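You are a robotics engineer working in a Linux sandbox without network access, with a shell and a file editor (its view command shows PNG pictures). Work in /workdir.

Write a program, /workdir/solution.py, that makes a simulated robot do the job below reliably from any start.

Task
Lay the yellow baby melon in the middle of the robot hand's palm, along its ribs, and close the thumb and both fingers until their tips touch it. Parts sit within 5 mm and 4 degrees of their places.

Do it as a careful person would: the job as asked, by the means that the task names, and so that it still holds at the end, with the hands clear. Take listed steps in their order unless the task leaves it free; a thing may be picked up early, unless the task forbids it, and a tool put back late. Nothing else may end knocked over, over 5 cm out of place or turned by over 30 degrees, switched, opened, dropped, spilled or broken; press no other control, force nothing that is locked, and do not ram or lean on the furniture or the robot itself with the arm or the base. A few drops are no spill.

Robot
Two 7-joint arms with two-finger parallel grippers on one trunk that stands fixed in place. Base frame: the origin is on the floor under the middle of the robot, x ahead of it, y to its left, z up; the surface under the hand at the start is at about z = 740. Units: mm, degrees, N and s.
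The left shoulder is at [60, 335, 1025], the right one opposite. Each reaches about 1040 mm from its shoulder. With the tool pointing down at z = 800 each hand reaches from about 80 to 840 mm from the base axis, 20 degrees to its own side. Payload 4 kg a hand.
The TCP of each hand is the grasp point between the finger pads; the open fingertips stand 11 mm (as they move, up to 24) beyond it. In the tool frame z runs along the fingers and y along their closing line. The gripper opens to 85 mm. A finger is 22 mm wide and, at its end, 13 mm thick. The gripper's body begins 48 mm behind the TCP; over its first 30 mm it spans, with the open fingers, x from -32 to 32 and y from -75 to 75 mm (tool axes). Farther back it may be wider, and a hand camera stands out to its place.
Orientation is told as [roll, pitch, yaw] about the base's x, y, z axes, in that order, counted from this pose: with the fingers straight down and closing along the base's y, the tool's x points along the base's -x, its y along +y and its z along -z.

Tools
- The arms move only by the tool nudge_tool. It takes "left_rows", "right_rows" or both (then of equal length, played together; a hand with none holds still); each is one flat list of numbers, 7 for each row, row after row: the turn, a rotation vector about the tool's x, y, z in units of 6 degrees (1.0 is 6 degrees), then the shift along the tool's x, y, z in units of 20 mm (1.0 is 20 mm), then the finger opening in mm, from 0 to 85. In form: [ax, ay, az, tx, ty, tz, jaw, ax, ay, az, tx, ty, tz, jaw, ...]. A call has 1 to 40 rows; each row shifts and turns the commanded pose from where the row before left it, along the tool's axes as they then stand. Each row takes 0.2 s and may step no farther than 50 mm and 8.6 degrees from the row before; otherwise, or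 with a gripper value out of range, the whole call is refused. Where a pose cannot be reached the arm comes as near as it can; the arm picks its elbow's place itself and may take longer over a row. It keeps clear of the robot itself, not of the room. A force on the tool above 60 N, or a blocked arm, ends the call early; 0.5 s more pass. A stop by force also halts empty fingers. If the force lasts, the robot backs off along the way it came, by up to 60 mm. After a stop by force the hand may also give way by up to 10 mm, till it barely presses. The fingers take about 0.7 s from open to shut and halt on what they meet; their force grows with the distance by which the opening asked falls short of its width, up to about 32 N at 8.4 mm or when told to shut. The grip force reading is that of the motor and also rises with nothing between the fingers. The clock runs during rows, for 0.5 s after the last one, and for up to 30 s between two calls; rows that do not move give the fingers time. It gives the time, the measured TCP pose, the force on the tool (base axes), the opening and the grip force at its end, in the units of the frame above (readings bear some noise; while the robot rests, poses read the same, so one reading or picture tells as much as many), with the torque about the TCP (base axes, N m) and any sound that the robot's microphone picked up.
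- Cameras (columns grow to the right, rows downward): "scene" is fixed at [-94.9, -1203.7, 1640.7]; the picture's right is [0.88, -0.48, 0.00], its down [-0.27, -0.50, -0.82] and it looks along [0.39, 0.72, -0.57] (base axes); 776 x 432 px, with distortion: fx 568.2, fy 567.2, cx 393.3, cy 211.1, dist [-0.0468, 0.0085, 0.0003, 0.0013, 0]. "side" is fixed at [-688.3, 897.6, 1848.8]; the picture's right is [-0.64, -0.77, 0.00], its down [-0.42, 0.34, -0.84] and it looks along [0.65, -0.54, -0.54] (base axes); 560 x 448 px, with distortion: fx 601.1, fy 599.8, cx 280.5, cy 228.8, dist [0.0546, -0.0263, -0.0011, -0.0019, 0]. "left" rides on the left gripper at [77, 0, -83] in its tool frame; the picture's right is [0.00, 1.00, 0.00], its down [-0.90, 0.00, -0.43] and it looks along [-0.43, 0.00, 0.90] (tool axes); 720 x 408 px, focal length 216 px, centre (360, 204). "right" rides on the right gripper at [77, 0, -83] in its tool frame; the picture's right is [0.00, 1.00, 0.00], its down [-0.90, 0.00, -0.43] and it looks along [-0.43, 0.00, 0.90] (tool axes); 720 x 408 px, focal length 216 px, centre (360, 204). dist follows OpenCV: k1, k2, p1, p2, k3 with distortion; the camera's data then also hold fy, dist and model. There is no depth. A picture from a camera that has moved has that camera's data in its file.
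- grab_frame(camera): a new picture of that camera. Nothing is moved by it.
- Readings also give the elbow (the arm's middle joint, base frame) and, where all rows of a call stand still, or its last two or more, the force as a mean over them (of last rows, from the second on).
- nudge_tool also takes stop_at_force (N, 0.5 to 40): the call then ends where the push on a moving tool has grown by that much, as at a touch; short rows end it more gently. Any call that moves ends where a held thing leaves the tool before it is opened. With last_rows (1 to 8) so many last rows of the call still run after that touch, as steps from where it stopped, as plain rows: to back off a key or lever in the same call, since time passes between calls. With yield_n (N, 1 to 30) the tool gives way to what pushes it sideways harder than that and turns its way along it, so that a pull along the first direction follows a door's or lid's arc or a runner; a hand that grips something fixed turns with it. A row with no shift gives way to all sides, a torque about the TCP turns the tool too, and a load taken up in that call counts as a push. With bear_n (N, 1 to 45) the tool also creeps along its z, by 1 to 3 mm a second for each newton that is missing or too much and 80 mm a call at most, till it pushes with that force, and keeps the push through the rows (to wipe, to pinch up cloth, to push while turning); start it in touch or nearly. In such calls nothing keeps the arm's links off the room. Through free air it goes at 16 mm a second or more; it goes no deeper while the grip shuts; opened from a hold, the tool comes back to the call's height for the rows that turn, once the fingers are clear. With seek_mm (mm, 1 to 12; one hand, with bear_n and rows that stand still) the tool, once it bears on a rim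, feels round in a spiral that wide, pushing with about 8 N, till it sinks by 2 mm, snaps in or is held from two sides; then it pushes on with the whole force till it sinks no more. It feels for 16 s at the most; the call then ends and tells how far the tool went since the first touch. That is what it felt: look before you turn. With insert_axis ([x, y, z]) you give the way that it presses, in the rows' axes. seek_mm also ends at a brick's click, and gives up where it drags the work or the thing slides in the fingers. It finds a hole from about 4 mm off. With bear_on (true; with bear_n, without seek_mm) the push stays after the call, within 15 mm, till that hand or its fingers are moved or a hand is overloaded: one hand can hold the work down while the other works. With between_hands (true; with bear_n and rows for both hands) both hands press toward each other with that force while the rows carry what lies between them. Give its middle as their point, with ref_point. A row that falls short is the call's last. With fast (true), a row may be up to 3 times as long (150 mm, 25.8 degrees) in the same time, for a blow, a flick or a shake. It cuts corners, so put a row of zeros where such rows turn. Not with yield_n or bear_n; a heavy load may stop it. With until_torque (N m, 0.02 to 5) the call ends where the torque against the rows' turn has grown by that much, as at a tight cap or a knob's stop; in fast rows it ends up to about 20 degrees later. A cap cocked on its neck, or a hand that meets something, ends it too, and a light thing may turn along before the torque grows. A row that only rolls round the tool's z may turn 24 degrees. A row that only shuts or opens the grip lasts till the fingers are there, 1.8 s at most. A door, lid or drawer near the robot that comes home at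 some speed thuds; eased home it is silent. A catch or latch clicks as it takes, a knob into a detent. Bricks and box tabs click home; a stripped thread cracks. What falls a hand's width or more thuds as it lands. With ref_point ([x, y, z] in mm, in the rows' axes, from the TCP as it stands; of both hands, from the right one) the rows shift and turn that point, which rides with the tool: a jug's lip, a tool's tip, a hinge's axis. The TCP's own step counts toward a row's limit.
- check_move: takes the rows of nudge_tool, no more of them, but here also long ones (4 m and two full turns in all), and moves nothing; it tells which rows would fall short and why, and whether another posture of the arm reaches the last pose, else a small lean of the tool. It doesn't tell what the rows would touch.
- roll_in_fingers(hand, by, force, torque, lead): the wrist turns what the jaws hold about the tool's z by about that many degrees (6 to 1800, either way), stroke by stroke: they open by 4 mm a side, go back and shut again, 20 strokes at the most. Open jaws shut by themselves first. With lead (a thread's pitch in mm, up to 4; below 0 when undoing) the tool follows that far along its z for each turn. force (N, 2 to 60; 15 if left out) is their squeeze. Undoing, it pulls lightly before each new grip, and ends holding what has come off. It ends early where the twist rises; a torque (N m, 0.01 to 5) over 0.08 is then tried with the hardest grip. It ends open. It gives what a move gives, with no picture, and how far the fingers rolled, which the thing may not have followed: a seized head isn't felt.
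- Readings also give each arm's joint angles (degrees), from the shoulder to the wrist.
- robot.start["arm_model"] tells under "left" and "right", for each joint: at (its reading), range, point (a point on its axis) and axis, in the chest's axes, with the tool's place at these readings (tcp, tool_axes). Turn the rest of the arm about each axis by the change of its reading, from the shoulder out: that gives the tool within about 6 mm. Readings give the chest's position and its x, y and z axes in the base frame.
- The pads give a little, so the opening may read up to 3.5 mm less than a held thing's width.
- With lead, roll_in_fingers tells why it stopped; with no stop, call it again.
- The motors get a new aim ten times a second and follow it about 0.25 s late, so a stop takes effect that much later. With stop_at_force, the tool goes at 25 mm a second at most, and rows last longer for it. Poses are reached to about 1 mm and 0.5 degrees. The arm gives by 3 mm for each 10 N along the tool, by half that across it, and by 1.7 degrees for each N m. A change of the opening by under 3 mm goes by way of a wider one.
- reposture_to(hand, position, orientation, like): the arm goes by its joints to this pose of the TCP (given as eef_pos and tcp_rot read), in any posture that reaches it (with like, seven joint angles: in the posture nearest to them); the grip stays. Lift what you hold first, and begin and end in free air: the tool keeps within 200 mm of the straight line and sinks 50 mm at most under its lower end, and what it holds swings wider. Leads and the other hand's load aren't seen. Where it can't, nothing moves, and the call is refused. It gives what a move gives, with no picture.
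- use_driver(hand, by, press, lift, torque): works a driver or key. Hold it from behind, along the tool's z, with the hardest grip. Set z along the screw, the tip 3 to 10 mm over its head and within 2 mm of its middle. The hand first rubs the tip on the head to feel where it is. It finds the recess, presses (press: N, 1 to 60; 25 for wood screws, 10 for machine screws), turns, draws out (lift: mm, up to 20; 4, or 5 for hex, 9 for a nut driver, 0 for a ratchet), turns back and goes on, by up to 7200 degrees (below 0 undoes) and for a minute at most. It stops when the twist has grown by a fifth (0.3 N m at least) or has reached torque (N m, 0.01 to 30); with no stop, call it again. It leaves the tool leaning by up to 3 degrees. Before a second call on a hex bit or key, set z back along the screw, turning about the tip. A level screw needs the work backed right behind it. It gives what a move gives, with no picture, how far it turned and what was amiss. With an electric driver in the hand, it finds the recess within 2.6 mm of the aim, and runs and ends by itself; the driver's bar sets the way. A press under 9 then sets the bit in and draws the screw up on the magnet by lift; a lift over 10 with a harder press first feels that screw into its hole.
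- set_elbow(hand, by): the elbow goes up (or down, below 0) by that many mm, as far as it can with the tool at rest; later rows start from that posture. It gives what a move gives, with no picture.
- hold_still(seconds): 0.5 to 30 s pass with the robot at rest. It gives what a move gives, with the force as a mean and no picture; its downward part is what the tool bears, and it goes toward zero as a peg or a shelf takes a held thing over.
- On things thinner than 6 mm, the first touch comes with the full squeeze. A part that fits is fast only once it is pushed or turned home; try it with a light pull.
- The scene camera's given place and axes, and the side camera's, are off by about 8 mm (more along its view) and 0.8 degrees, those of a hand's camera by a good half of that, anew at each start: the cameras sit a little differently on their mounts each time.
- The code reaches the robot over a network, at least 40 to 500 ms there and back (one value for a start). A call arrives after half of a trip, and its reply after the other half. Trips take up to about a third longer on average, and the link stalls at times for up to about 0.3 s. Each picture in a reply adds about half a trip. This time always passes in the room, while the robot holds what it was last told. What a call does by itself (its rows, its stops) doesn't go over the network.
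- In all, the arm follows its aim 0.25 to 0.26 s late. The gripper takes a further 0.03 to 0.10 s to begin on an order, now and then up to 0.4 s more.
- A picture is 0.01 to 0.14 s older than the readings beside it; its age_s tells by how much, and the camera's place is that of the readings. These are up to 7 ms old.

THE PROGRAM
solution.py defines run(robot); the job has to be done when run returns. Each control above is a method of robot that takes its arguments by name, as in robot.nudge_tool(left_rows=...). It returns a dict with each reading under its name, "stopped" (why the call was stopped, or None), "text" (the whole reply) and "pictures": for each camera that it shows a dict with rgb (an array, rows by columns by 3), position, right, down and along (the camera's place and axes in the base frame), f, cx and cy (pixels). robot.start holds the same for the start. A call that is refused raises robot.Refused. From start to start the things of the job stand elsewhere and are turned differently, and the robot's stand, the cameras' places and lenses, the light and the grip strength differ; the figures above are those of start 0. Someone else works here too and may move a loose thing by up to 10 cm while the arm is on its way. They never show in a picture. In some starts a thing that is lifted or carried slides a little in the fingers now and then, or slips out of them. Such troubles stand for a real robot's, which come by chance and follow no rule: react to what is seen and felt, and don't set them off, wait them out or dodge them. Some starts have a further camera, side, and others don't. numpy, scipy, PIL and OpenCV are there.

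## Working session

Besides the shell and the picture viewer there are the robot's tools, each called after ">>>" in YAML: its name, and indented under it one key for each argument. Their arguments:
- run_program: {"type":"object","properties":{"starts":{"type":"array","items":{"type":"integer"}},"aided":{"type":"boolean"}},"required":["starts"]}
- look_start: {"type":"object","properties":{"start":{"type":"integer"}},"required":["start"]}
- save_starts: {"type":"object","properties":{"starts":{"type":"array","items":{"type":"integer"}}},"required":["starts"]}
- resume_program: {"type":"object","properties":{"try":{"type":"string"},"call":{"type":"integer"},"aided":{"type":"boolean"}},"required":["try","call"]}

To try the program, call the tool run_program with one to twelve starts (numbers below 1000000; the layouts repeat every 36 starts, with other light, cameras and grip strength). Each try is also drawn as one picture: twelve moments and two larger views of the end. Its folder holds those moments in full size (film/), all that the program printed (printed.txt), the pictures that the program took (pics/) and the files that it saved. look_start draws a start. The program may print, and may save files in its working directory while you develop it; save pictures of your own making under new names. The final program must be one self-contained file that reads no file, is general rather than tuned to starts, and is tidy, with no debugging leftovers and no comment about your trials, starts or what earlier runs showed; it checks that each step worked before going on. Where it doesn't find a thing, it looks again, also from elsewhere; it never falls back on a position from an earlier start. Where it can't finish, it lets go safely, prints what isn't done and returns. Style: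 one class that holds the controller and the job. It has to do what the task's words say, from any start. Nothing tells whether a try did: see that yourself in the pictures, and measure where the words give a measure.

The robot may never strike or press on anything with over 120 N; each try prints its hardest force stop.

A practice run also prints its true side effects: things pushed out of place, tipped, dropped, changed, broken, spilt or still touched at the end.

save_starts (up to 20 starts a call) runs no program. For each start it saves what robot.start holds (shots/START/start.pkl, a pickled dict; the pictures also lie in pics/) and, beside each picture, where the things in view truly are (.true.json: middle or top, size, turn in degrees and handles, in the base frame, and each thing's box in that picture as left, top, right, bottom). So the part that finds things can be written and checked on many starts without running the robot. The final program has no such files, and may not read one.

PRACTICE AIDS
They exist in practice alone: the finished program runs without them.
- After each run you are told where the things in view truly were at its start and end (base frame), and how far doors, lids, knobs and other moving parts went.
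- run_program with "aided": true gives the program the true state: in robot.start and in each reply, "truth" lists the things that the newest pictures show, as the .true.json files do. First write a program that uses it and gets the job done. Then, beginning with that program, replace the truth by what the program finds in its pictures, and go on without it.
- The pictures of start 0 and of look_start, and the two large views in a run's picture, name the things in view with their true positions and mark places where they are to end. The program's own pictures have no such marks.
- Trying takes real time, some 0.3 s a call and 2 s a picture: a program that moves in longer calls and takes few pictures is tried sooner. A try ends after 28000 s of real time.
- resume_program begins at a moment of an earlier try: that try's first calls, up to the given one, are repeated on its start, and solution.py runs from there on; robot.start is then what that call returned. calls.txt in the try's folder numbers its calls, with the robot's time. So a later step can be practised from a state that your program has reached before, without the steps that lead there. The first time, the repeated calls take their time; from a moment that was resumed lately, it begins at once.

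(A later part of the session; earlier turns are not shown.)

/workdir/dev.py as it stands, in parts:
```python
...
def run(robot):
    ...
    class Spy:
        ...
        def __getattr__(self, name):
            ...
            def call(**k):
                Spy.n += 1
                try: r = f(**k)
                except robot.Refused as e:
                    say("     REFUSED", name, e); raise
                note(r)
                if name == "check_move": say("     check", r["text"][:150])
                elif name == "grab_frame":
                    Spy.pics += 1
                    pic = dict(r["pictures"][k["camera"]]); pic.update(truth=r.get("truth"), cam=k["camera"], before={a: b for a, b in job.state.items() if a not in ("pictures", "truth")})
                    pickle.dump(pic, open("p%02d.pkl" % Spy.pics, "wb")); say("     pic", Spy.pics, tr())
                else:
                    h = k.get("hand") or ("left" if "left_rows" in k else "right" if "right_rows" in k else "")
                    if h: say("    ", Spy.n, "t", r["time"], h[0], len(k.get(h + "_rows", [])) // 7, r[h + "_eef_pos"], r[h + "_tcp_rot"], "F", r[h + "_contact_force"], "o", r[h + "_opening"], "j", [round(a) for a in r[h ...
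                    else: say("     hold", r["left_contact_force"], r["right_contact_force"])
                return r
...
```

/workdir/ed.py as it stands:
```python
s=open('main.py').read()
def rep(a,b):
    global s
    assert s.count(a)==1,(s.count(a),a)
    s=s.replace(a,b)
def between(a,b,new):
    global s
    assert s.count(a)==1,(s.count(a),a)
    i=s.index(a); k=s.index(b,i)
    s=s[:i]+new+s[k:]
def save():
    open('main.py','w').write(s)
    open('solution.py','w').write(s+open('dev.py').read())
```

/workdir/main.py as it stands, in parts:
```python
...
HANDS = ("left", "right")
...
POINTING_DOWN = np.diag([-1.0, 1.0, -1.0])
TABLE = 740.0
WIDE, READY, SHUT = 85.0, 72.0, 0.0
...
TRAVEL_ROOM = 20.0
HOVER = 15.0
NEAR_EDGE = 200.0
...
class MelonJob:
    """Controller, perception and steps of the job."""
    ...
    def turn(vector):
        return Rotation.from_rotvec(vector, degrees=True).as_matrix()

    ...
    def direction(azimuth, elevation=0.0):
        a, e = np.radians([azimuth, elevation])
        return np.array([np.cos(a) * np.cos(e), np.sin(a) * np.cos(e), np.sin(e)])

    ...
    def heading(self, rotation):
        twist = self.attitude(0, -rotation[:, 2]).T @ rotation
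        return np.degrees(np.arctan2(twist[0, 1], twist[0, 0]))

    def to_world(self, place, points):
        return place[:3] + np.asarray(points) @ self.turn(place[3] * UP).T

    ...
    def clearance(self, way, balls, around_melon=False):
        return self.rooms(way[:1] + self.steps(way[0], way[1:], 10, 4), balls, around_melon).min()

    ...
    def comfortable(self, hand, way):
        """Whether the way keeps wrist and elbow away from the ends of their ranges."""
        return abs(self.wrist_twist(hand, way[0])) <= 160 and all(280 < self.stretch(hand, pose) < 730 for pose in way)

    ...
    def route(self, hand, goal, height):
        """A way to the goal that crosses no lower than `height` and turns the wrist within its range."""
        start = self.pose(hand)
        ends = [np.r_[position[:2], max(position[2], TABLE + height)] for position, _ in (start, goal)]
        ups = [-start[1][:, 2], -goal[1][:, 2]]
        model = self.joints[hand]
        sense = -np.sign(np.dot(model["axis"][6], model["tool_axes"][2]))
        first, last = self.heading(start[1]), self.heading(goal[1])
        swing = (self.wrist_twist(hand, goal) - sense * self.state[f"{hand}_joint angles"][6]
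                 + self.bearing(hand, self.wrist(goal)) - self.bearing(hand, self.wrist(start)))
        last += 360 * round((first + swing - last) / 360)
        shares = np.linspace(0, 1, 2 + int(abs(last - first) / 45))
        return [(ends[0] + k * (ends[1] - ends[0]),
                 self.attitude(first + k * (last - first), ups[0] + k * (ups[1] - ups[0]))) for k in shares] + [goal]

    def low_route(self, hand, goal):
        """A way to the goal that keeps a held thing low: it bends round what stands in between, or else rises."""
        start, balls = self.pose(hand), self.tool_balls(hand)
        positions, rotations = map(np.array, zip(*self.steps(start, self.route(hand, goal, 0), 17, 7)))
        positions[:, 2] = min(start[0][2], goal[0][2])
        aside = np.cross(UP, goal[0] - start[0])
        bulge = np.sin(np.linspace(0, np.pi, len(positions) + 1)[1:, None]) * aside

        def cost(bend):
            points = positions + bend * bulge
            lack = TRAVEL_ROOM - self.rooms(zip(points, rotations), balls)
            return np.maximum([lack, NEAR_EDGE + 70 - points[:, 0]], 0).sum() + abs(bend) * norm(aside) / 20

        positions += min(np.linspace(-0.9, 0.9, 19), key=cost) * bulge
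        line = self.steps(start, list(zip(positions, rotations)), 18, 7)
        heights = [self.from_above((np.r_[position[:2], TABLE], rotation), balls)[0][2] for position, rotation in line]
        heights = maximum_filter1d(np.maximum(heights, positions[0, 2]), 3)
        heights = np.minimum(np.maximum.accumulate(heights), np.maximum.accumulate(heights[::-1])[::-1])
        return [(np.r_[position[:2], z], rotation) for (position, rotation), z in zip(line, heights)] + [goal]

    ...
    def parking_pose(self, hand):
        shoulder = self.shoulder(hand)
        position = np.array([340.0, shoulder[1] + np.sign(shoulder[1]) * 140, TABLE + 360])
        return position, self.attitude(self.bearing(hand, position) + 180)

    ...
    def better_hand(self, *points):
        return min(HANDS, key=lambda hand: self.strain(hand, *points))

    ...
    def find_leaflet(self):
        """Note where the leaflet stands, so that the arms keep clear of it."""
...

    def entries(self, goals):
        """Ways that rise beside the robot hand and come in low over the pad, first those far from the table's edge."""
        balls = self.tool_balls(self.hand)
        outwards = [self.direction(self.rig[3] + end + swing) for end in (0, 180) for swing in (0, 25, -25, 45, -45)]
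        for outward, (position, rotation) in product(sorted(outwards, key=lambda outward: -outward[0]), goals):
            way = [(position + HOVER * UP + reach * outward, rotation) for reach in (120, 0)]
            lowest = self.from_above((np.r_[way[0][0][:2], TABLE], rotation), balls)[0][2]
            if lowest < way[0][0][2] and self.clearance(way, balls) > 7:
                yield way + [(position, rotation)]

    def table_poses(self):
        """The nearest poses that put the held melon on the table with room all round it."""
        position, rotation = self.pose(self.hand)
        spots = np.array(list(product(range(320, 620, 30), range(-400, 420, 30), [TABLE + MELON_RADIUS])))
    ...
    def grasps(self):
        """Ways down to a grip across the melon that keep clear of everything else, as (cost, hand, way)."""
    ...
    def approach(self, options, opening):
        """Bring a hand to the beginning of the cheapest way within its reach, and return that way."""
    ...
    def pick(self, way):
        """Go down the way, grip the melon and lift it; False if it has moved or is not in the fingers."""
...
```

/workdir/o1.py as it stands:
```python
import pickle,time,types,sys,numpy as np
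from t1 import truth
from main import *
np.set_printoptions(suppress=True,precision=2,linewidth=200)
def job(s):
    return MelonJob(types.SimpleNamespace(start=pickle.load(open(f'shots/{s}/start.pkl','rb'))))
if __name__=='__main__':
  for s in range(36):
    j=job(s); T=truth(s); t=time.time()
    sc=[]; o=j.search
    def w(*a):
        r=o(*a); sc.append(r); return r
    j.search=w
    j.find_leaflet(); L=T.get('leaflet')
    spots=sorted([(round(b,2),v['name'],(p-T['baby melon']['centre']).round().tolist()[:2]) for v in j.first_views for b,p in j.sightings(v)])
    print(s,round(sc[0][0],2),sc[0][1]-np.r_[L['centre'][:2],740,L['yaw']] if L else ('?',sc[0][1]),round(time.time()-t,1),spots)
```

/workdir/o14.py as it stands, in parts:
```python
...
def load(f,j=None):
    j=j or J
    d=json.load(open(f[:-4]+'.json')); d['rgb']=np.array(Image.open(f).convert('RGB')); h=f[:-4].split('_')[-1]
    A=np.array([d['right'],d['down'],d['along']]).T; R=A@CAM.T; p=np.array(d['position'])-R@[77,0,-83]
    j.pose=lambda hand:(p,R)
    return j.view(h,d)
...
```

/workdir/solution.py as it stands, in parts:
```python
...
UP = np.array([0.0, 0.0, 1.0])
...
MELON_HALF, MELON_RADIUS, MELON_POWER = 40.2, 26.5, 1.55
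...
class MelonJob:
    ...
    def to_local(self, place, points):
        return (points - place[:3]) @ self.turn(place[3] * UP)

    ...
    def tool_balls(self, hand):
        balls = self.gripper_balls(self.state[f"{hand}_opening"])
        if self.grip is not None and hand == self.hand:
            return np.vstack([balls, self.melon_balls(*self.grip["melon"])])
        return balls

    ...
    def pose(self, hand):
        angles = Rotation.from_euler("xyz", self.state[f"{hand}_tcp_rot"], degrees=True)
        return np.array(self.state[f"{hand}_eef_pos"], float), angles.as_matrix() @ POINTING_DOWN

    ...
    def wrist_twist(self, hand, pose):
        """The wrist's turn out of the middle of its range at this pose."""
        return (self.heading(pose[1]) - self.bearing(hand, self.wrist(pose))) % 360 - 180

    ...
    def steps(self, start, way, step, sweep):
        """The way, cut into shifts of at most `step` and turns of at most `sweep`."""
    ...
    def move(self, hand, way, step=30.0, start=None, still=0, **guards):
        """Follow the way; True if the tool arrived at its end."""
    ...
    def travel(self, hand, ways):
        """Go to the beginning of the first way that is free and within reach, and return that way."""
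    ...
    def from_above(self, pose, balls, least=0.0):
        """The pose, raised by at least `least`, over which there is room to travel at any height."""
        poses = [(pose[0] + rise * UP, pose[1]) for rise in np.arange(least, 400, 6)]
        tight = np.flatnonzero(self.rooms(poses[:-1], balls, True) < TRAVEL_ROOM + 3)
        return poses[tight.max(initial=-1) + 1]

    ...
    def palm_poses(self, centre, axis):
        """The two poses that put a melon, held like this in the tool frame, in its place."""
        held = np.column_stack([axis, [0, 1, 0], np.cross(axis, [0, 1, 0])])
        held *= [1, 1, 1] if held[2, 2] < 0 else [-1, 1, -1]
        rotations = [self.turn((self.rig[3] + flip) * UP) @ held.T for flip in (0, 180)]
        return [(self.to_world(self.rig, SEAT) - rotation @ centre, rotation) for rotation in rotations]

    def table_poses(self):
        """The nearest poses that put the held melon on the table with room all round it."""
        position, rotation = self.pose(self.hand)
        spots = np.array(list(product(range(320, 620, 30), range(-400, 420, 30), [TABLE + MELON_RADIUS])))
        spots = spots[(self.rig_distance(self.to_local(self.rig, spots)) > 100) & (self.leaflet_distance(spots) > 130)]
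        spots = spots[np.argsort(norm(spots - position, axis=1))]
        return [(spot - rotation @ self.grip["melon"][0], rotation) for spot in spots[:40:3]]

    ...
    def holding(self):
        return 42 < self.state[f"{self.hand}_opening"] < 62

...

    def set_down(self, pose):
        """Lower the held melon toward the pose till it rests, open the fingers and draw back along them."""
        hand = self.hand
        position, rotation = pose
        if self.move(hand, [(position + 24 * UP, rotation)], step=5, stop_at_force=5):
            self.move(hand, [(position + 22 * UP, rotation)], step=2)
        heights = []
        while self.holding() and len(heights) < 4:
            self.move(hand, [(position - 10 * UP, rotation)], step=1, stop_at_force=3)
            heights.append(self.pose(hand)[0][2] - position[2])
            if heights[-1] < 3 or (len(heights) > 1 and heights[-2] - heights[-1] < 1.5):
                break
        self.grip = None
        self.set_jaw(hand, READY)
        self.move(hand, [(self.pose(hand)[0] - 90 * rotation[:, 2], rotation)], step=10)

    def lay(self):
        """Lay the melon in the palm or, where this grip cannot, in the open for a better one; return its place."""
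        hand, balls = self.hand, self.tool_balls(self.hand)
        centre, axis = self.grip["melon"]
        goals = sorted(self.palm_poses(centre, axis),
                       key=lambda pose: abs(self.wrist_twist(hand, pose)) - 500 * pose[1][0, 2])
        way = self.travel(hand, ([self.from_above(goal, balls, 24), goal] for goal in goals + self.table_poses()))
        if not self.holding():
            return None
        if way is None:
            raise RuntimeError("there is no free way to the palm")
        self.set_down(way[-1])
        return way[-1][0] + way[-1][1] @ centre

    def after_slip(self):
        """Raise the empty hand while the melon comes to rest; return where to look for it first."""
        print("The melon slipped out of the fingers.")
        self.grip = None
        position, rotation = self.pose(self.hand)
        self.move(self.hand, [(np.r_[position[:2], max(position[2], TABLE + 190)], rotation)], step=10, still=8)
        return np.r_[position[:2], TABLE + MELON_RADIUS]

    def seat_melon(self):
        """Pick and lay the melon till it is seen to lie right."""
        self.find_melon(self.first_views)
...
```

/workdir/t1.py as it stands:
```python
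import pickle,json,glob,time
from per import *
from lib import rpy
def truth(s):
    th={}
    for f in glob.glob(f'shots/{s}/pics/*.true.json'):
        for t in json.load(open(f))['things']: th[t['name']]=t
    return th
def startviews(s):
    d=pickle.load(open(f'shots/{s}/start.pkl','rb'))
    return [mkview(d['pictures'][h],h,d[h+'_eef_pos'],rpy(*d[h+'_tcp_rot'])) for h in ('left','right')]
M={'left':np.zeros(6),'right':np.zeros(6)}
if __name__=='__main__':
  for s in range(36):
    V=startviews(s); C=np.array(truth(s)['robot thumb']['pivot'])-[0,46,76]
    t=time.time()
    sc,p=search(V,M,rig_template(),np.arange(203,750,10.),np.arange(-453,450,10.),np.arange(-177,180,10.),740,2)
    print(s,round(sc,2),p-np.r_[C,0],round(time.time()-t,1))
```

```bash
cd /workdir && python - <<'E'
from ed import *
rep("HOVER = 15.0", "HOVER = 18.0")
between("    def set_down(self, pose):", "        heights = []", '''    def set_down(self, pose):
        """Lower the held melon toward the pose till it rests, open the fingers and draw back along them."""
        hand = self.hand
        position, rotation = pose
        if self.move(hand, [(position + HOVER * UP, rotation)], step=5, stop_at_force=5):
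            self.move(hand, [(position + (HOVER - 2) * UP, rotation)], step=2)
''')
between("    def lay(self):", "    def after_slip(self):", '''    def lay(self):
        """Lay the melon in the palm or, where this grip cannot, in the open for a better one; return its place."""
        hand, balls = self.hand, self.tool_balls(self.hand)
        position, rotation = self.pose(hand)
        centre, axis = self.grip["melon"]
        goals = self.palm_poses(centre, axis)
        if norm(self.to_local(self.rig, position + rotation @ centre)[:2]) < 45:
            goals.sort(key=lambda pose: norm(pose[1] - rotation))
            entries = []
        else:
            goals.sort(key=lambda pose: abs(self.wrist_twist(hand, pose)) - 500 * pose[1][0, 2])
            entries = self.entries(goals)
        descents = ([self.from_above(goal, balls, HOVER), goal] for goal in goals + self.table_poses())
        way = self.travel(hand, chain(entries, descents))
        if way is not None and len(way) > 2 and self.holding():
            self.move(hand, way[1:2], step=20)
        if not self.holding():
            return None
        if way is None:
            raise RuntimeError("there is no free way to the palm")
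        self.set_down(way[-1])
        return way[-1][0] + way[-1][1] @ centre

''')
save()
E
cp main_v6.py solution.py
cat > o19.py <<'E'
# offline: the carry for each layout, with true places
from o1 import *
import matplotlib; matplotlib.use('Agg')
E
python -c "import matplotlib" ; python - <<'E'
import pickle
d=pickle.load(open('/workdir/shots/0/start.pkl','rb')); print(d.keys())
import sys; sys.path.insert(0,'/workdir')
import os; os.chdir('/workdir')
from t1 import truth
for k,v in truth(0).items(): print(k,v)
E
```

```text
dict_keys(['stopped', 'text', 'time', 'left_eef_pos', 'left_tcp_rot', 'left_contact_force', 'left_torque', 'left_opening', 'left_finger_force', 'left_joint angles', 'left_elbow', 'right_eef_pos', 'right_tcp_rot', 'right_contact_force', 'right_torque', 'right_opening', 'right_finger_force', 'right_joint angles', 'right_elbow', 'chest position', 'chest axes', 'pictures', 'arm_model'])
baby melon {'name': 'baby melon', 'centre': [455.0, 258.0, 767.0], 'size': [79.0, 54.0, 54.0], 'yaw': -44.0, 'tilt': 1, 'foot_top_z': [739.0, 794.0], 'box': [363, 153, 401, 190]}
robot back finger {'name': 'robot back finger', 'centre': [387.0, -200.0, 826.0], 'moves': 'turns', 'axis': [-1.0, 0.0, 0.0], 'pivot': [387.0, -166.0, 816.0], 'now': -0.0, 'shut_open': [0.0, 96.0], 'box': [64, 136, 144, 154]}
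robot thumb {'name': 'robot thumb', 'centre': [370.0, -40.0, 826.0], 'moves': 'turns', 'axis': [1.0, 0.0, 0.0], 'pivot': [370.0, -74.0, 816.0], 'now': -0.0, 'shut_open': [0.0, 96.0], 'box': [176, 125, 219, 142]}
robot front finger {'name': 'robot front finger', 'centre': [352.0, -200.0, 826.0], 'moves': 'turns', 'axis': [-1.0, 0.0, 0.0], 'pivot': [352.0, -166.0, 816.0], 'now': -0.0, 'shut_open': [0.0, 96.0], 'box': [50, 113, 135, 130]}
melon rest {'name': 'melon rest', 'centre': [340.0, 130.0, 744.0], 'size': [100.0, 72.0, 9.0], 'yaw': -90.0, 'tilt': 0, 'foot_top_z': [740.0, 749.0], 'box': [287, 89, 343, 130]}Traceback (most recent call last):
  File "<string>", line 1, in <module>
    import matplotlib
ModuleNotFoundError: No module named 'matplotlib'
```

```bash
cd /workdir && cat > o19.py <<'E'
# offline: the carry for each layout, with true places, on a kinematic stand-in
from o1 import *
import cv2
class Fake:
    class Refused(Exception): pass
    def __init__(s,start): s.start=start; s.st=dict(start); s.trace=[]
    def check_move(s,**k): return {'text':'ok'}
    def nudge_tool(s,**k):
        h='left' if 'left_rows' in k else 'right'
        p,R=s.job.pose(h)
        for r in np.reshape(k[h+'_rows'],(-1,7)):
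            assert np.linalg.norm(r[3:6])*20<=50 and np.linalg.norm(r[:3])*6<=8.6
            p=p+R@r[3:6]*20; R=R@s.job.turn(r[:3]*6)
            if s.job.grip is not None: s.trace.append(p+R@s.job.grip['melon'][0])
        st=dict(s.job.state); st[h+'_eef_pos']=p.tolist(); st[h+'_tcp_rot']=Rotation.from_matrix(R@POINTING_DOWN).as_euler('xyz',degrees=True).tolist()
        st[h+'_opening']=max(r[6],52) ; st['stopped']=None
        s.job.state=st
        j=list(st[h+'_joint angles']); m=s.job.joints[h]; sense=-np.sign(np.dot(m["axis"][6], m["tool_axes"][2]))
        j[6]=sense*s.job.wrist_twist(h,(p,R)); st[h+'_joint angles']=j
        return st
def sim(s,melon=None):
    f=Fake(pickle.load(open(f'shots/{s}/start.pkl','rb'))); j=MelonJob(f); f.job=j; T=truth(s)
    j.rig=np.r_[np.array(T['robot thumb']['pivot'])-[0,46,76],0]; j.find_leaflet()
    m=T['baby melon']; j.melon=melon(j) if melon else (np.array(m['centre']),j.direction(m['yaw']))
    j.mounts={h:np.zeros(6) for h in HANDS}
    j.hand=j.better_hand(j.rig[:3],j.melon[0]); j.still_there=lambda:True
    for h in HANDS:
        p,R=j.parking_pose(h); j.state=dict(j.state); j.state[h+'_eef_pos']=p; j.state[h+'_tcp_rot']=Rotation.from_matrix(R@POINTING_DOWN).as_euler('xyz',degrees=True).tolist()
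        a=list(j.state[h+'_joint angles']); a[6]=0; j.state[h+'_joint angles']=a
    way=j.approach(j.grasps(),READY); assert j.pick(way)
    t=time.process_time(); j.set_down=lambda pose:None; j.lay(); t=time.process_time()-t
    return j,np.array(f.trace),t
def draw(j,tr,label):
    im=np.full((330,240,3),255,np.uint8); P=lambda p:(int((p[0]-150)*0.3),int((550-p[1])*0.3))
    cv2.line(im,P((200,550)),P((200,-550)),(0,0,0))
    x,y=j.rig[:2]; cv2.rectangle(im,P((x-60,y-74)),P((x+60,y+74)),(120,120,120)); cv2.rectangle(im,P((x-30,y-119)),P((x+30,y+119)),(180,180,180))
    if j.leaflet is not None: cv2.polylines(im,[np.array([P(p) for p in j.to_world(j.leaflet,[[-210,-96,0],[210,-96,0],[210,97,0],[-210,97,0]])])],True,(0,150,0))
    for p in tr:
        k=np.clip((p[2]-785)/100,0,1); cv2.circle(im,P(p),2,(int(255*(1-k)),0,int(255*k)),-1)
    cv2.putText(im,label,(20,14),0,0.42,(0,0,0)); cv2.rectangle(im,(0,0),(239,329),(200,200,200)); return im
if __name__=='__main__':
    ims=[]
    for s in range(36):
        j,tr,t=sim(s); L=np.linalg.norm(np.diff(tr,axis=0),axis=1).sum()
        lab=f'{s} {j.hand[0]} n{len(tr)} L{L:.0f} z{tr[:,2].max():.0f} t{t:.1f}'; print(lab); ims.append(draw(j,tr,lab))
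    cv2.imwrite('v/carry.png',np.vstack([np.hstack(ims[k:k+9]) for k in range(0,36,9)]))
E
python o19.py
```

```text
0 l n38 L594 z869 t0.5
1 l n27 L388 z869 t0.3
2 r n53 L754 z869 t0.7
3 l n41 L601 z898 t0.5
4 l n62 L871 z869 t0.7
5 l n50 L659 z869 t0.5
6 r n42 L509 z869 t0.6
7 r n71 L971 z898 t0.9
8 r n45 L600 z869 t0.7
9 l n29 L435 z869 t0.4
10 l n26 L373 z869 t0.2
11 l n29 L412 z869 t0.4
12 l n26 L366 z869 t0.3
13 r n46 L612 z905 t0.8
14 l n30 L452 z869 t0.4
15 r n46 L637 z869 t0.7
16 r n43 L543 z869 t0.7
17 l n38 L522 z869 t0.5
18 r n47 L602 z869 t0.6
19 r n52 L651 z880 t0.5
20 l n36 L556 z869 t0.5
21 r n43 L615 z869 t0.6
22 l n34 L503 z869 t0.6
23 l n40 L633 z869 t0.5
24 l n33 L365 z869 t0.4
25 r n43 L581 z869 t0.7
26 r n45 L602 z869 t0.6
27 r n49 L644 z869 t0.6
28 r n66 L928 z880 t0.9
29 r n28 L400 z869 t0.3
30 r n59 L789 z988 t0.7
31 l n35 L530 z869 t0.6
32 l n40 L425 z873 t0.6
33 l n33 L480 z869 t0.5
34 l n52 L404 z869 t0.8
35 l n22 L332 z869 t0.3
```

View /workdir/v/carry.png

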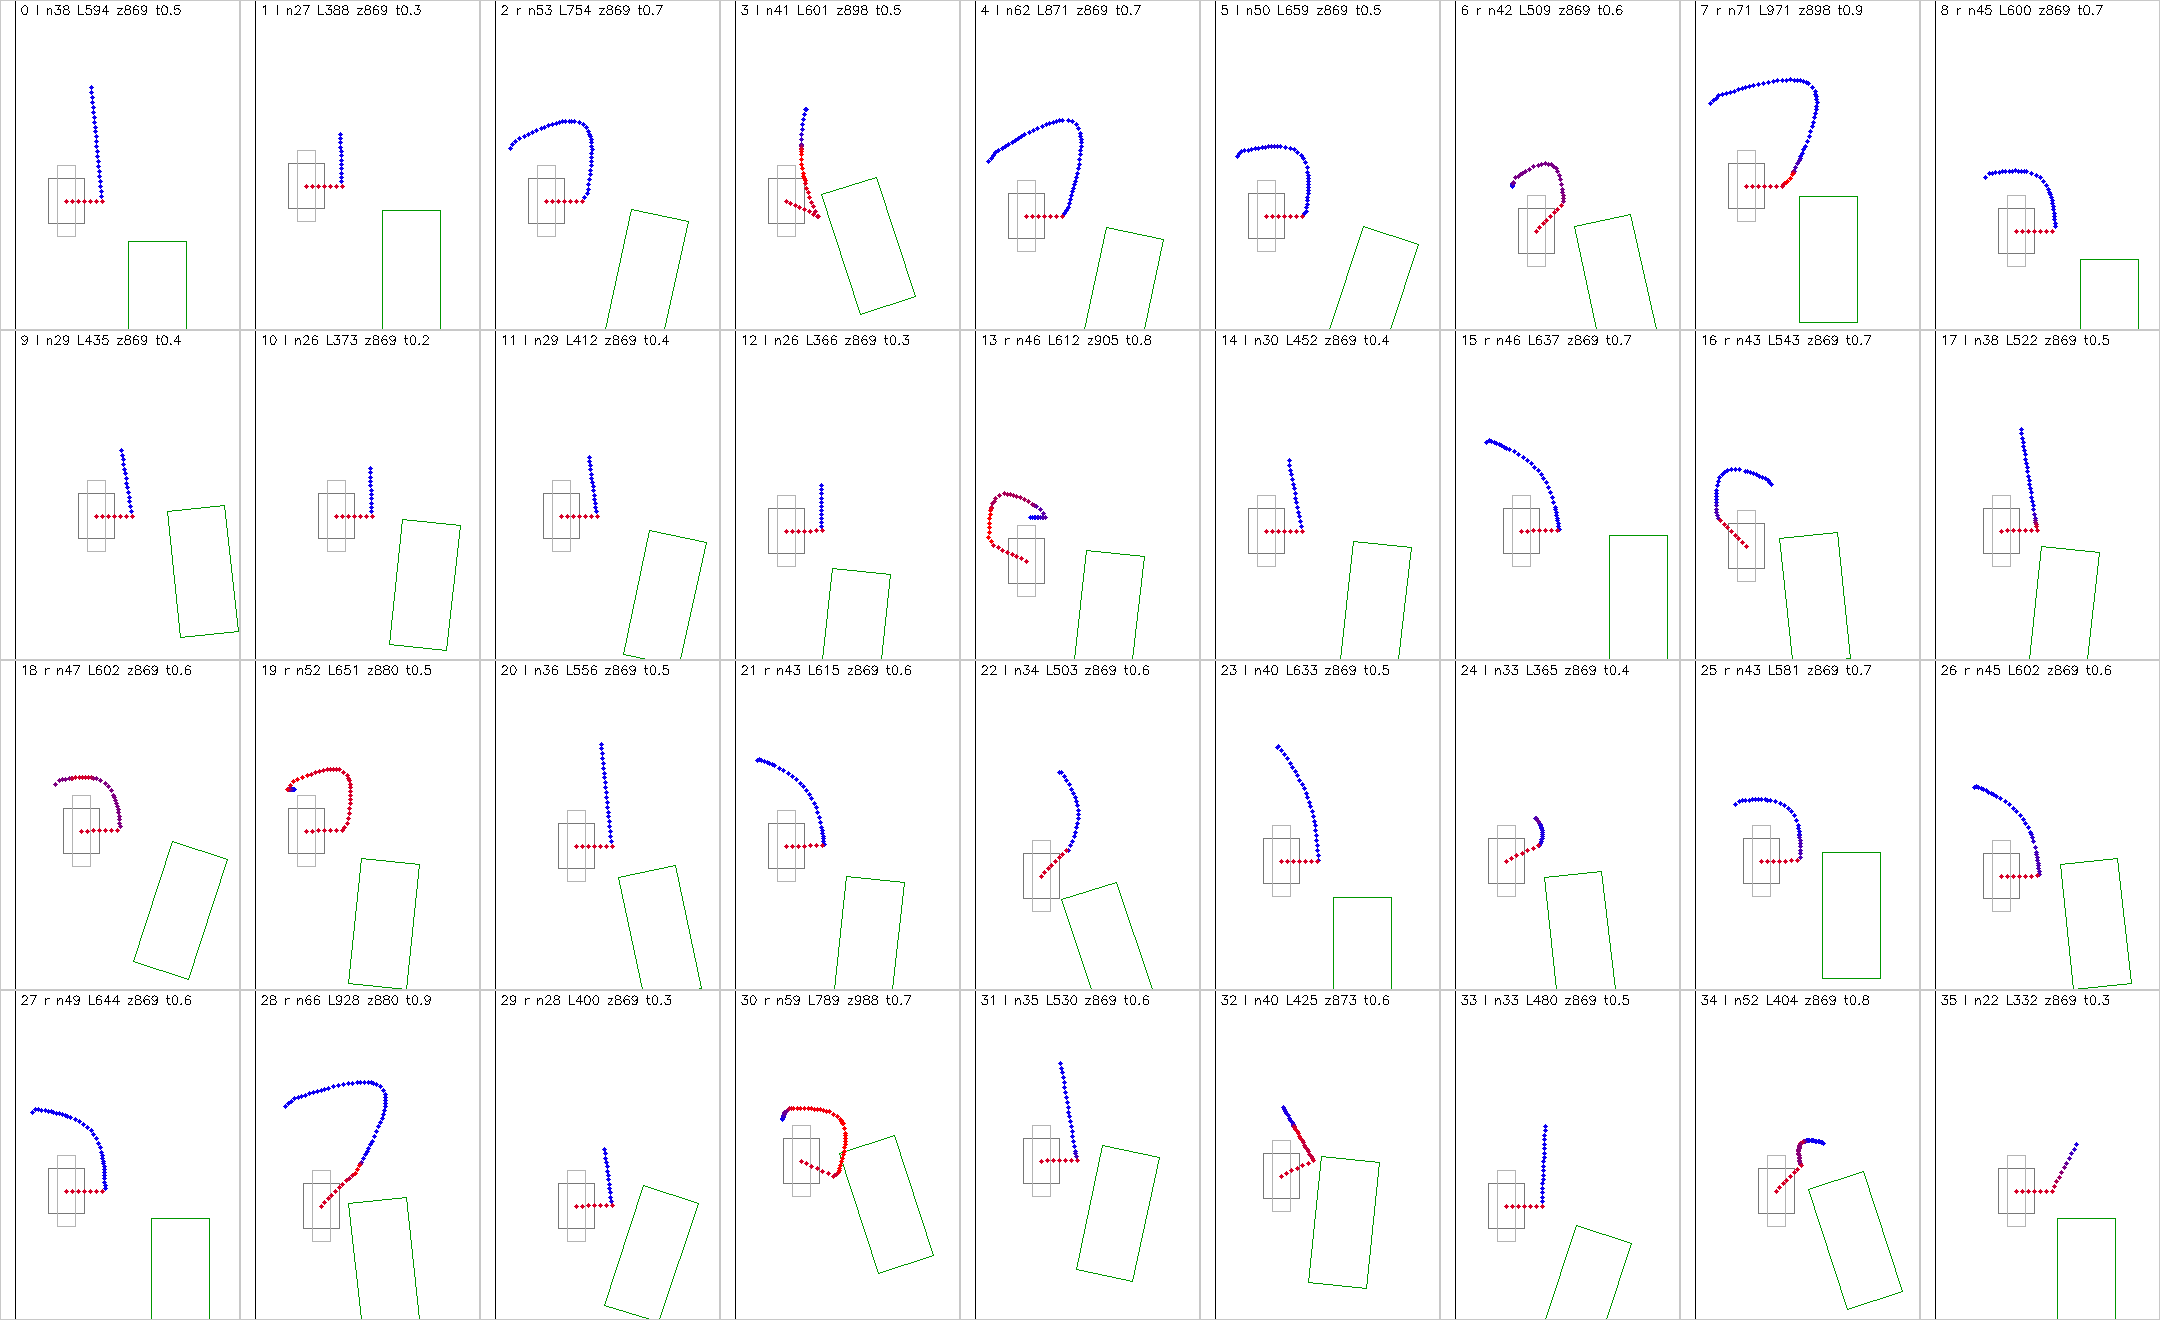

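```bash
cd /workdir && cat > o20.py <<'E'
from o19 import *
import main
old=MelonJob.entries
def entries(self,goals):
    balls=self.tool_balls(self.hand)
    for g in goals:
        print('  goal heading',round(self.heading(g[1])),'up',-g[1][:,2],'twist',round(self.wrist_twist(self.hand,g)))
        for sw in (0,25,45,60,-25,-45):
            o=self.direction(sw); out=[]
            for R in (120,105):
                way=[(g[0]+HOVER*UP+r*o,g[1]) for r in (R,0)]
                low=self.from_above((np.r_[way[0][0][:2],TABLE],g[1]),balls)[0][2]
                out.append((round(low-way[0][0][2]),round(self.clearance(way,balls)),self.comfortable(self.hand,way)))
            print('    ',sw,out)
    return old(self,goals)
MelonJob.entries=entries
for s in (13,16,3,30,19):
    print(s); sim(s)
E
python o20.py
```

```text
13
  goal heading 0 up [-0.71 -0.    0.71] twist 127
     0 [(-6, 20, False), (-6, 20, False)]
     25 [(0, 19, False), (-6, 19, False)]
     45 [(12, 16, False), (-12, 16, False)]
     60 [(24, 6, False), (30, 6, False)]
     -25 [(6, 17, np.False_), (0, 17, False)]
     -45 [(24, 7, np.False_), (18, 15, np.False_)]
  goal heading 180 up [ 0.71 -0.    0.71] twist -12
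     0 [(138, -40, True), (114, -27, True)]
     25 [(114, -26, True), (84, -14, True)]
     45 [(60, -1, True), (36, 7, True)]
     60 [(24, 6, True), (30, 6, True)]
     -25 [(132, -35, True), (102, -23, True)]
     -45 [(90, -17, True), (72, -7, True)]
16
  goal heading 180 up [-0. -0.  1.] twist -28
     0 [(101, -21, True), (71, -7, True)]
     25 [(89, -15, True), (59, -3, True)]
     45 [(47, 8, True), (23, 13, True)]
     60 [(23, 6, True), (29, 6, True)]
     -25 [(65, -6, True), (41, 6, True)]
     -45 [(11, 14, True), (17, 15, True)]
  goal heading 0 up [-0. -0.  1.] twist 152
     0 [(53, 0, True), (23, 13, True)]
     25 [(41, 5, True), (17, 18, True)]
     45 [(5, 16, True), (-19, 16, True)]
     60 [(23, 6, True), (29, 6, True)]
     -25 [(23, 14, np.False_), (-1, 17, np.False_)]
     -45 [(5, 14, np.False_), (17, 15, np.False_)]
3
  goal heading 180 up [-0. -0.  1.] twist 55
     0 [(71, -8, True), (47, 4, True)]
     25 [(83, -13, True), (53, 0, True)]
     45 [(59, -1, True), (29, 10, True)]
     60 [(23, 6, True), (29, 6, True)]
     -25 [(23, 15, True), (-1, 17, True)]
     -45 [(5, 14, True), (17, 15, True)]
  goal heading 0 up [-0. -0.  1.] twist -125
     0 [(35, 9, True), (5, 20, True)]
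     25 [(41, 5, True), (11, 18, True)]
     45 [(-25, 16, True), (-7, 16, True)]
     60 [(23, 6, True), (29, 6, True)]
     -25 [(-19, 17, True), (-13, 17, True)]
     -45 [(5, 14, True), (17, 15, True)]
30
  goal heading 0 up [-0.42 -0.    0.91] twist 126
     0 [(11, 19, True), (-19, 20, True)]
     25 [(23, 15, True), (-7, 19, True)]
     45 [(-25, 16, True), (-25, 16, True)]
     60 [(23, 6, True), (29, 6, True)]
     -25 [(-37, 17, True), (-13, 17, True)]
     -45 [(11, 15, True), (17, 15, True)]
  goal heading 180 up [ 0.42 -0.    0.91] twist -33
     0 [(149, -49, True), (137, -36, True)]
     25 [(149, -53, True), (143, -40, True)]
     45 [(149, -26, True), (125, -23, True)]
     60 [(113, -7, True), (89, -4, True)]
     -25 [(113, -25, True), (89, -16, True)]
     -45 [(47, 4, True), (29, 10, True)]
19
  goal heading 180 up [-0.26  0.    0.97] twist -54
     0 [(-79, 20, True), (-25, 20, True)]
     25 [(-79, 19, True), (-13, 19, True)]
     45 [(-43, 16, True), (-25, 16, True)]
     60 [(23, 6, True), (29, 6, True)]
     -25 [(-73, 17, True), (-13, 17, True)]
     -45 [(11, 15, True), (17, 15, True)]
  goal heading 0 up [ 0.26 -0.    0.97] twist 141
     0 [(-79, 20, True), (-25, 20, True)]
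     25 [(-79, 19, True), (-13, 19, True)]
     45 [(-67, 16, True), (-19, 16, True)]
     60 [(23, 6, True), (29, 6, True)]
     -25 [(-79, 17, True), (-13, 17, True)]
     -45 [(11, 15, True), (17, 15, True)]
```

```bash
cd /workdir && python - <<'E'
from ed import *
rep('''            return np.maximum([lack, NEAR_EDGE + 70 - points[:, 0]], 0).sum() + abs(bend) * norm(aside) / 20
''','''            brink = min(NEAR_EDGE + 80, start[0][0]) - points[:, 0]
            return np.maximum([lack, brink], 0).sum() + abs(bend) * norm(aside) / 10
''')
between("    def entries(self, goals):", "    def table_poses(self):", '''    def entries(self, goals):
        """Ways that rise beside the robot hand, on its side away from the table's edge, and come in over the pad."""
        here, balls = self.pose(self.hand)[0], self.tool_balls(self.hand)
        outwards = [self.direction(self.rig[3] + end + swing) for end in (0, 180) for swing in (0, 25, -25, 45, -45)]
        offsets = [reach * outward for reach in (120, 105) for outward in outwards if outward[0] > 0]
        offsets.sort(key=lambda offset: norm(self.rig[:3] + offset - here) - 4 * offset[0])
        for offset, (position, rotation) in product(offsets, goals):
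            way = [(position + HOVER * UP + offset, rotation), (position + HOVER * UP, rotation)]
            lowest = self.from_above((np.r_[way[0][0][:2], TABLE], rotation), balls)[0][2]
            if lowest < way[0][0][2] and self.clearance(way, balls) > 10:
                yield way + [(position, rotation)]

''')
save()
E
cp main_v6.py solution.py; python o19.py | tr '\n' ';'
```

```text
0 l n36 L543 z869 t0.4;1 l n24 L337 z869 t0.3;2 r n45 L618 z869 t0.6;3 l n38 L518 z898 t0.6;4 l n52 L721 z869 t0.7;5 l n50 L659 z869 t0.6;6 r n54 L684 z904 t0.8;7 r n52 L653 z869 t0.7;8 r n45 L600 z869 t0.5;9 l n26 L383 z869 t0.3;10 l n23 L322 z869 t0.2;11 l n25 L361 z869 t0.3;12 l n23 L315 z869 t0.2;13 r n27 L300 z893 t0.4;14 l n28 L401 z869 t0.2;15 r n38 L586 z869 t0.4;16 r n27 L374 z892 t0.5;17 l n33 L505 z869 t0.4;18 r n47 L602 z869 t0.4;19 r n52 L651 z880 t0.5;20 l n33 L505 z869 t0.4;21 r n35 L563 z869 t0.4;22 l n34 L482 z869 t0.4;23 l n37 L580 z869 t0.5;24 l n33 L365 z869 t0.4;25 r n43 L581 z869 t0.5;26 r n35 L558 z869 t0.5;27 r n41 L609 z869 t0.5;28 r n47 L618 z869 t0.6;29 r n26 L353 z869 t0.3;30 r n56 L719 z970 t0.7;31 l n33 L493 z869 t0.5;32 l n40 L425 z873 t0.5;33 l n29 L430 z869 t0.3;34 l n52 L404 z869 t0.9;35 l n22 L332 z869 t0.4;
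```

View /workdir/v/carry.png

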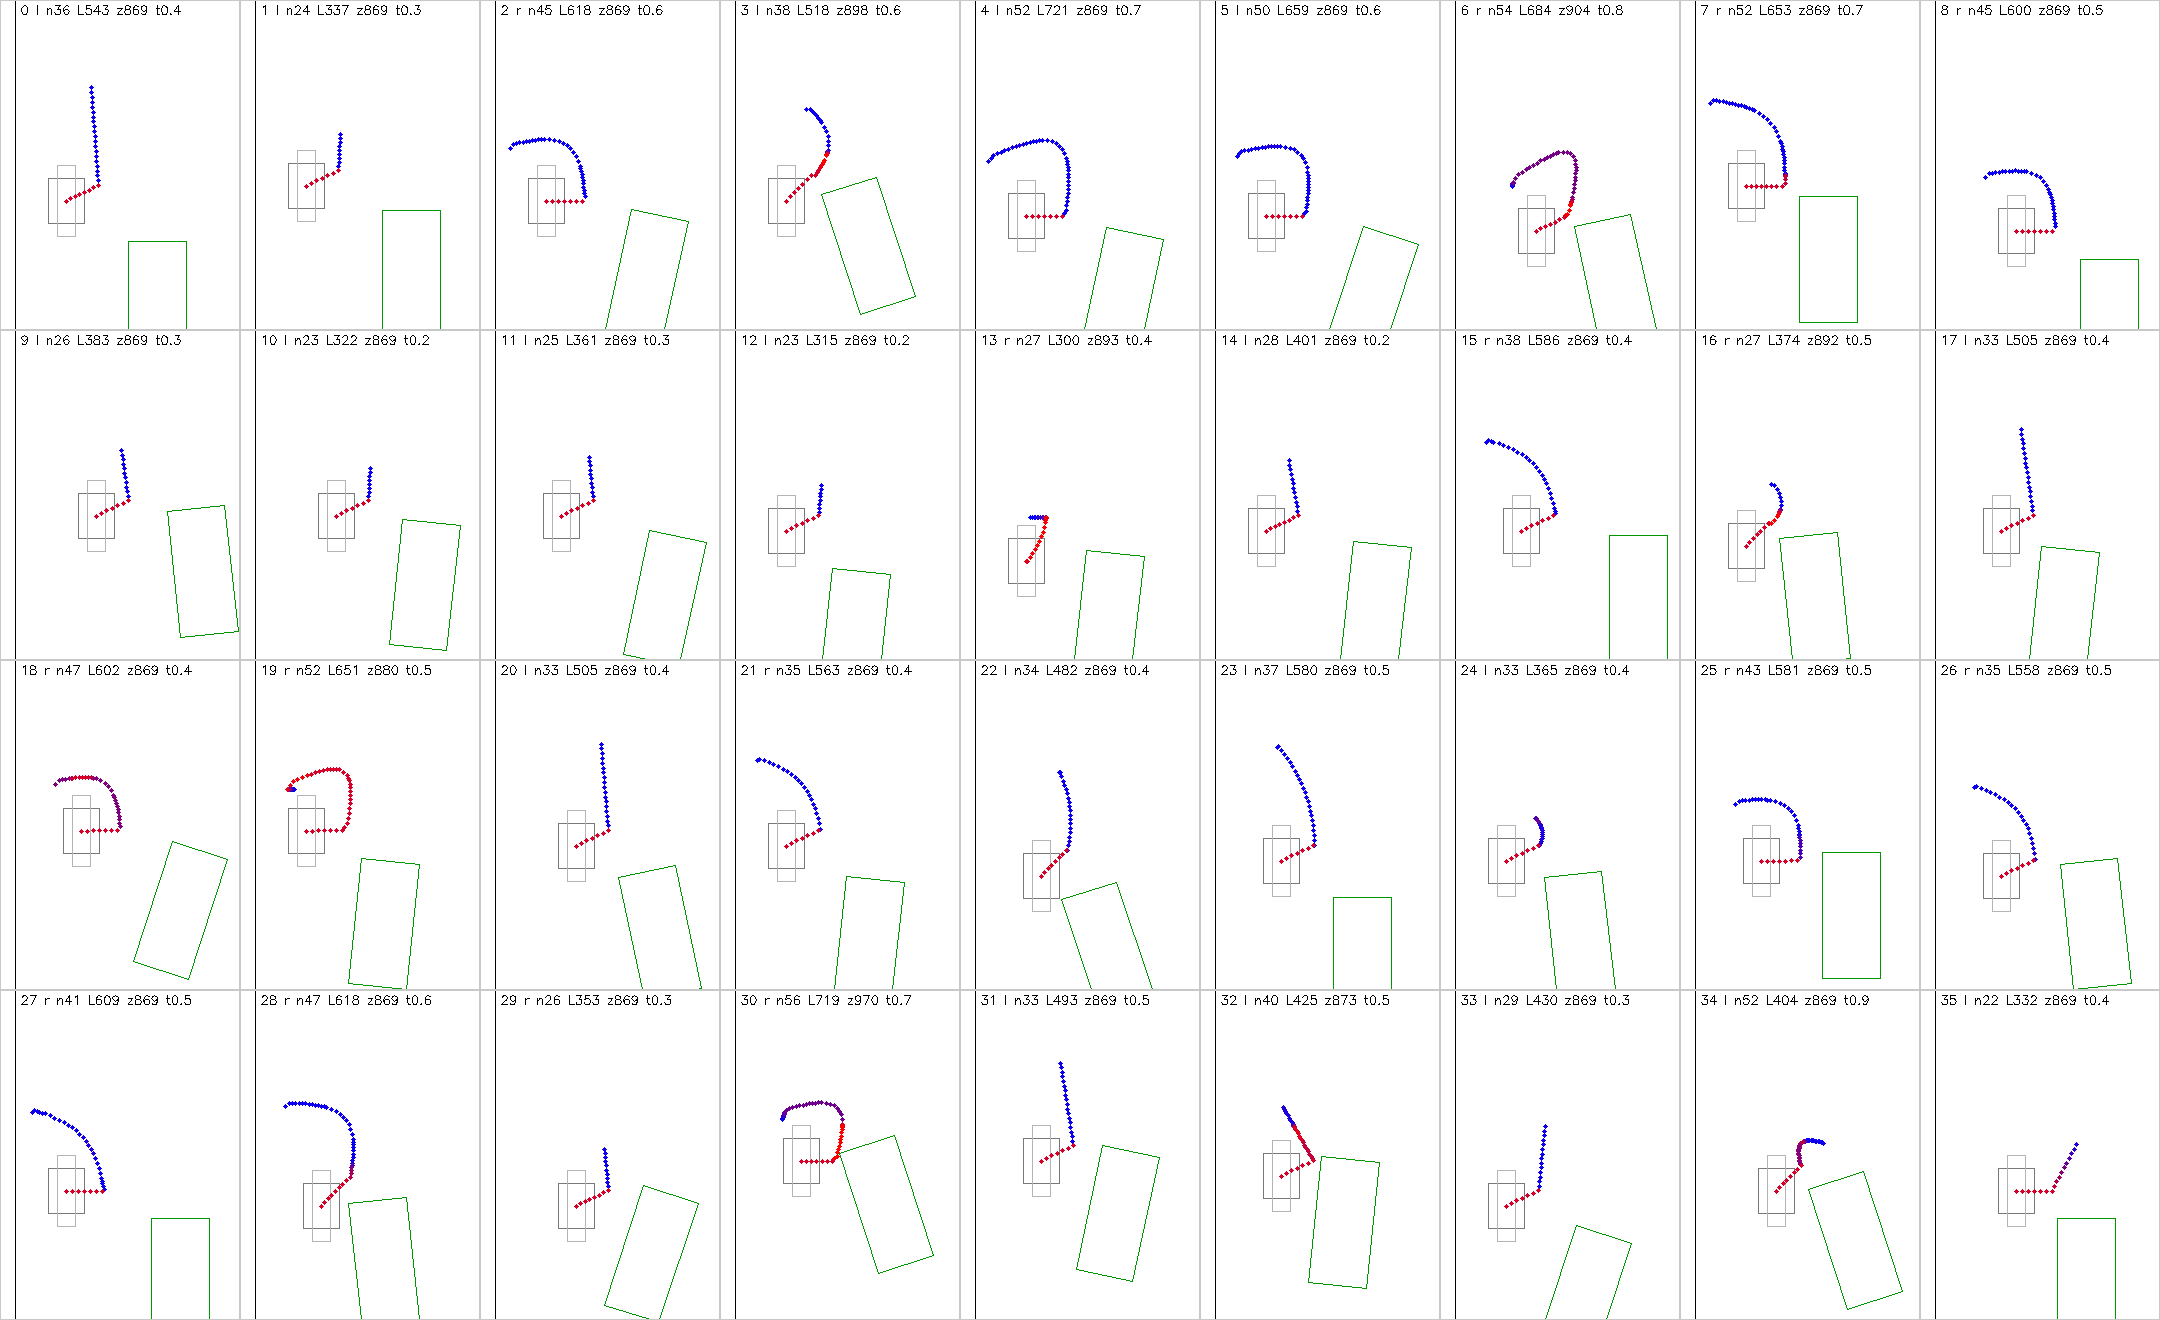

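```bash
cd /workdir && python - <<'E'
from ed import *
rep("        positions[:, 2] = min(start[0][2], goal[0][2])\n","        positions[:, 2] = TABLE + 2 * MELON_RADIUS\n")
rep('''        positions += min(np.linspace(-0.9, 0.9, 19), key=cost) * bulge
        line = self.steps(start, list(zip(positions, rotations)), 18, 7)
''','''        line = list(zip(positions + min(np.linspace(-0.9, 0.9, 19), key=cost) * bulge, rotations))
        line = self.steps((np.r_[start[0][:2], positions[0, 2]], start[1]), line, 18, 7)
''')
rep('''        heights = maximum_filter1d(np.maximum(heights, positions[0, 2]), 3)
        heights = np.minimum(np.maximum.accumulate(heights), np.maximum.accumulate(heights[::-1])[::-1])
''','''        heights = maximum_filter1d(heights, 3)
''')
save()
E
cp main_v6.py solution.py; python o19.py | tr '\n' ';'
```

```text
0 l n36 L543 z869 t0.5;1 l n24 L337 z869 t0.2;2 r n45 L618 z869 t0.6;3 l n38 L518 z898 t0.5;4 l n52 L721 z869 t0.7;5 l n50 L659 z869 t0.6;6 r n57 L734 z904 t0.6;7 r n52 L653 z869 t0.7;8 r n45 L600 z869 t0.6;9 l n26 L383 z869 t0.3;10 l n23 L322 z869 t0.2;11 l n25 L361 z869 t0.3;12 l n23 L315 z869 t0.2;13 r n26 L305 z905 t0.6;14 l n28 L401 z869 t0.3;15 r n38 L586 z869 t0.4;16 r n27 L374 z892 t0.5;17 l n33 L505 z869 t0.4;18 r n53 L684 z869 t0.6;19 r n64 L850 z878 t0.7;20 l n33 L505 z869 t0.5;21 r n35 L563 z869 t0.5;22 l n34 L482 z869 t0.6;23 l n37 L580 z869 t0.5;24 l n33 L366 z869 t0.4;25 r n43 L581 z869 t0.6;26 r n35 L558 z869 t0.5;27 r n41 L609 z869 t0.6;28 r n47 L618 z869 t0.7;29 r n26 L353 z869 t0.3;30 r n70 L970 z1030 t0.6;31 l n33 L493 z869 t0.4;32 l n43 L514 z873 t0.6;33 l n29 L430 z869 t0.3;34 l n55 L516 z869 t0.7;35 l n28 L402 z869 t0.2;
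```

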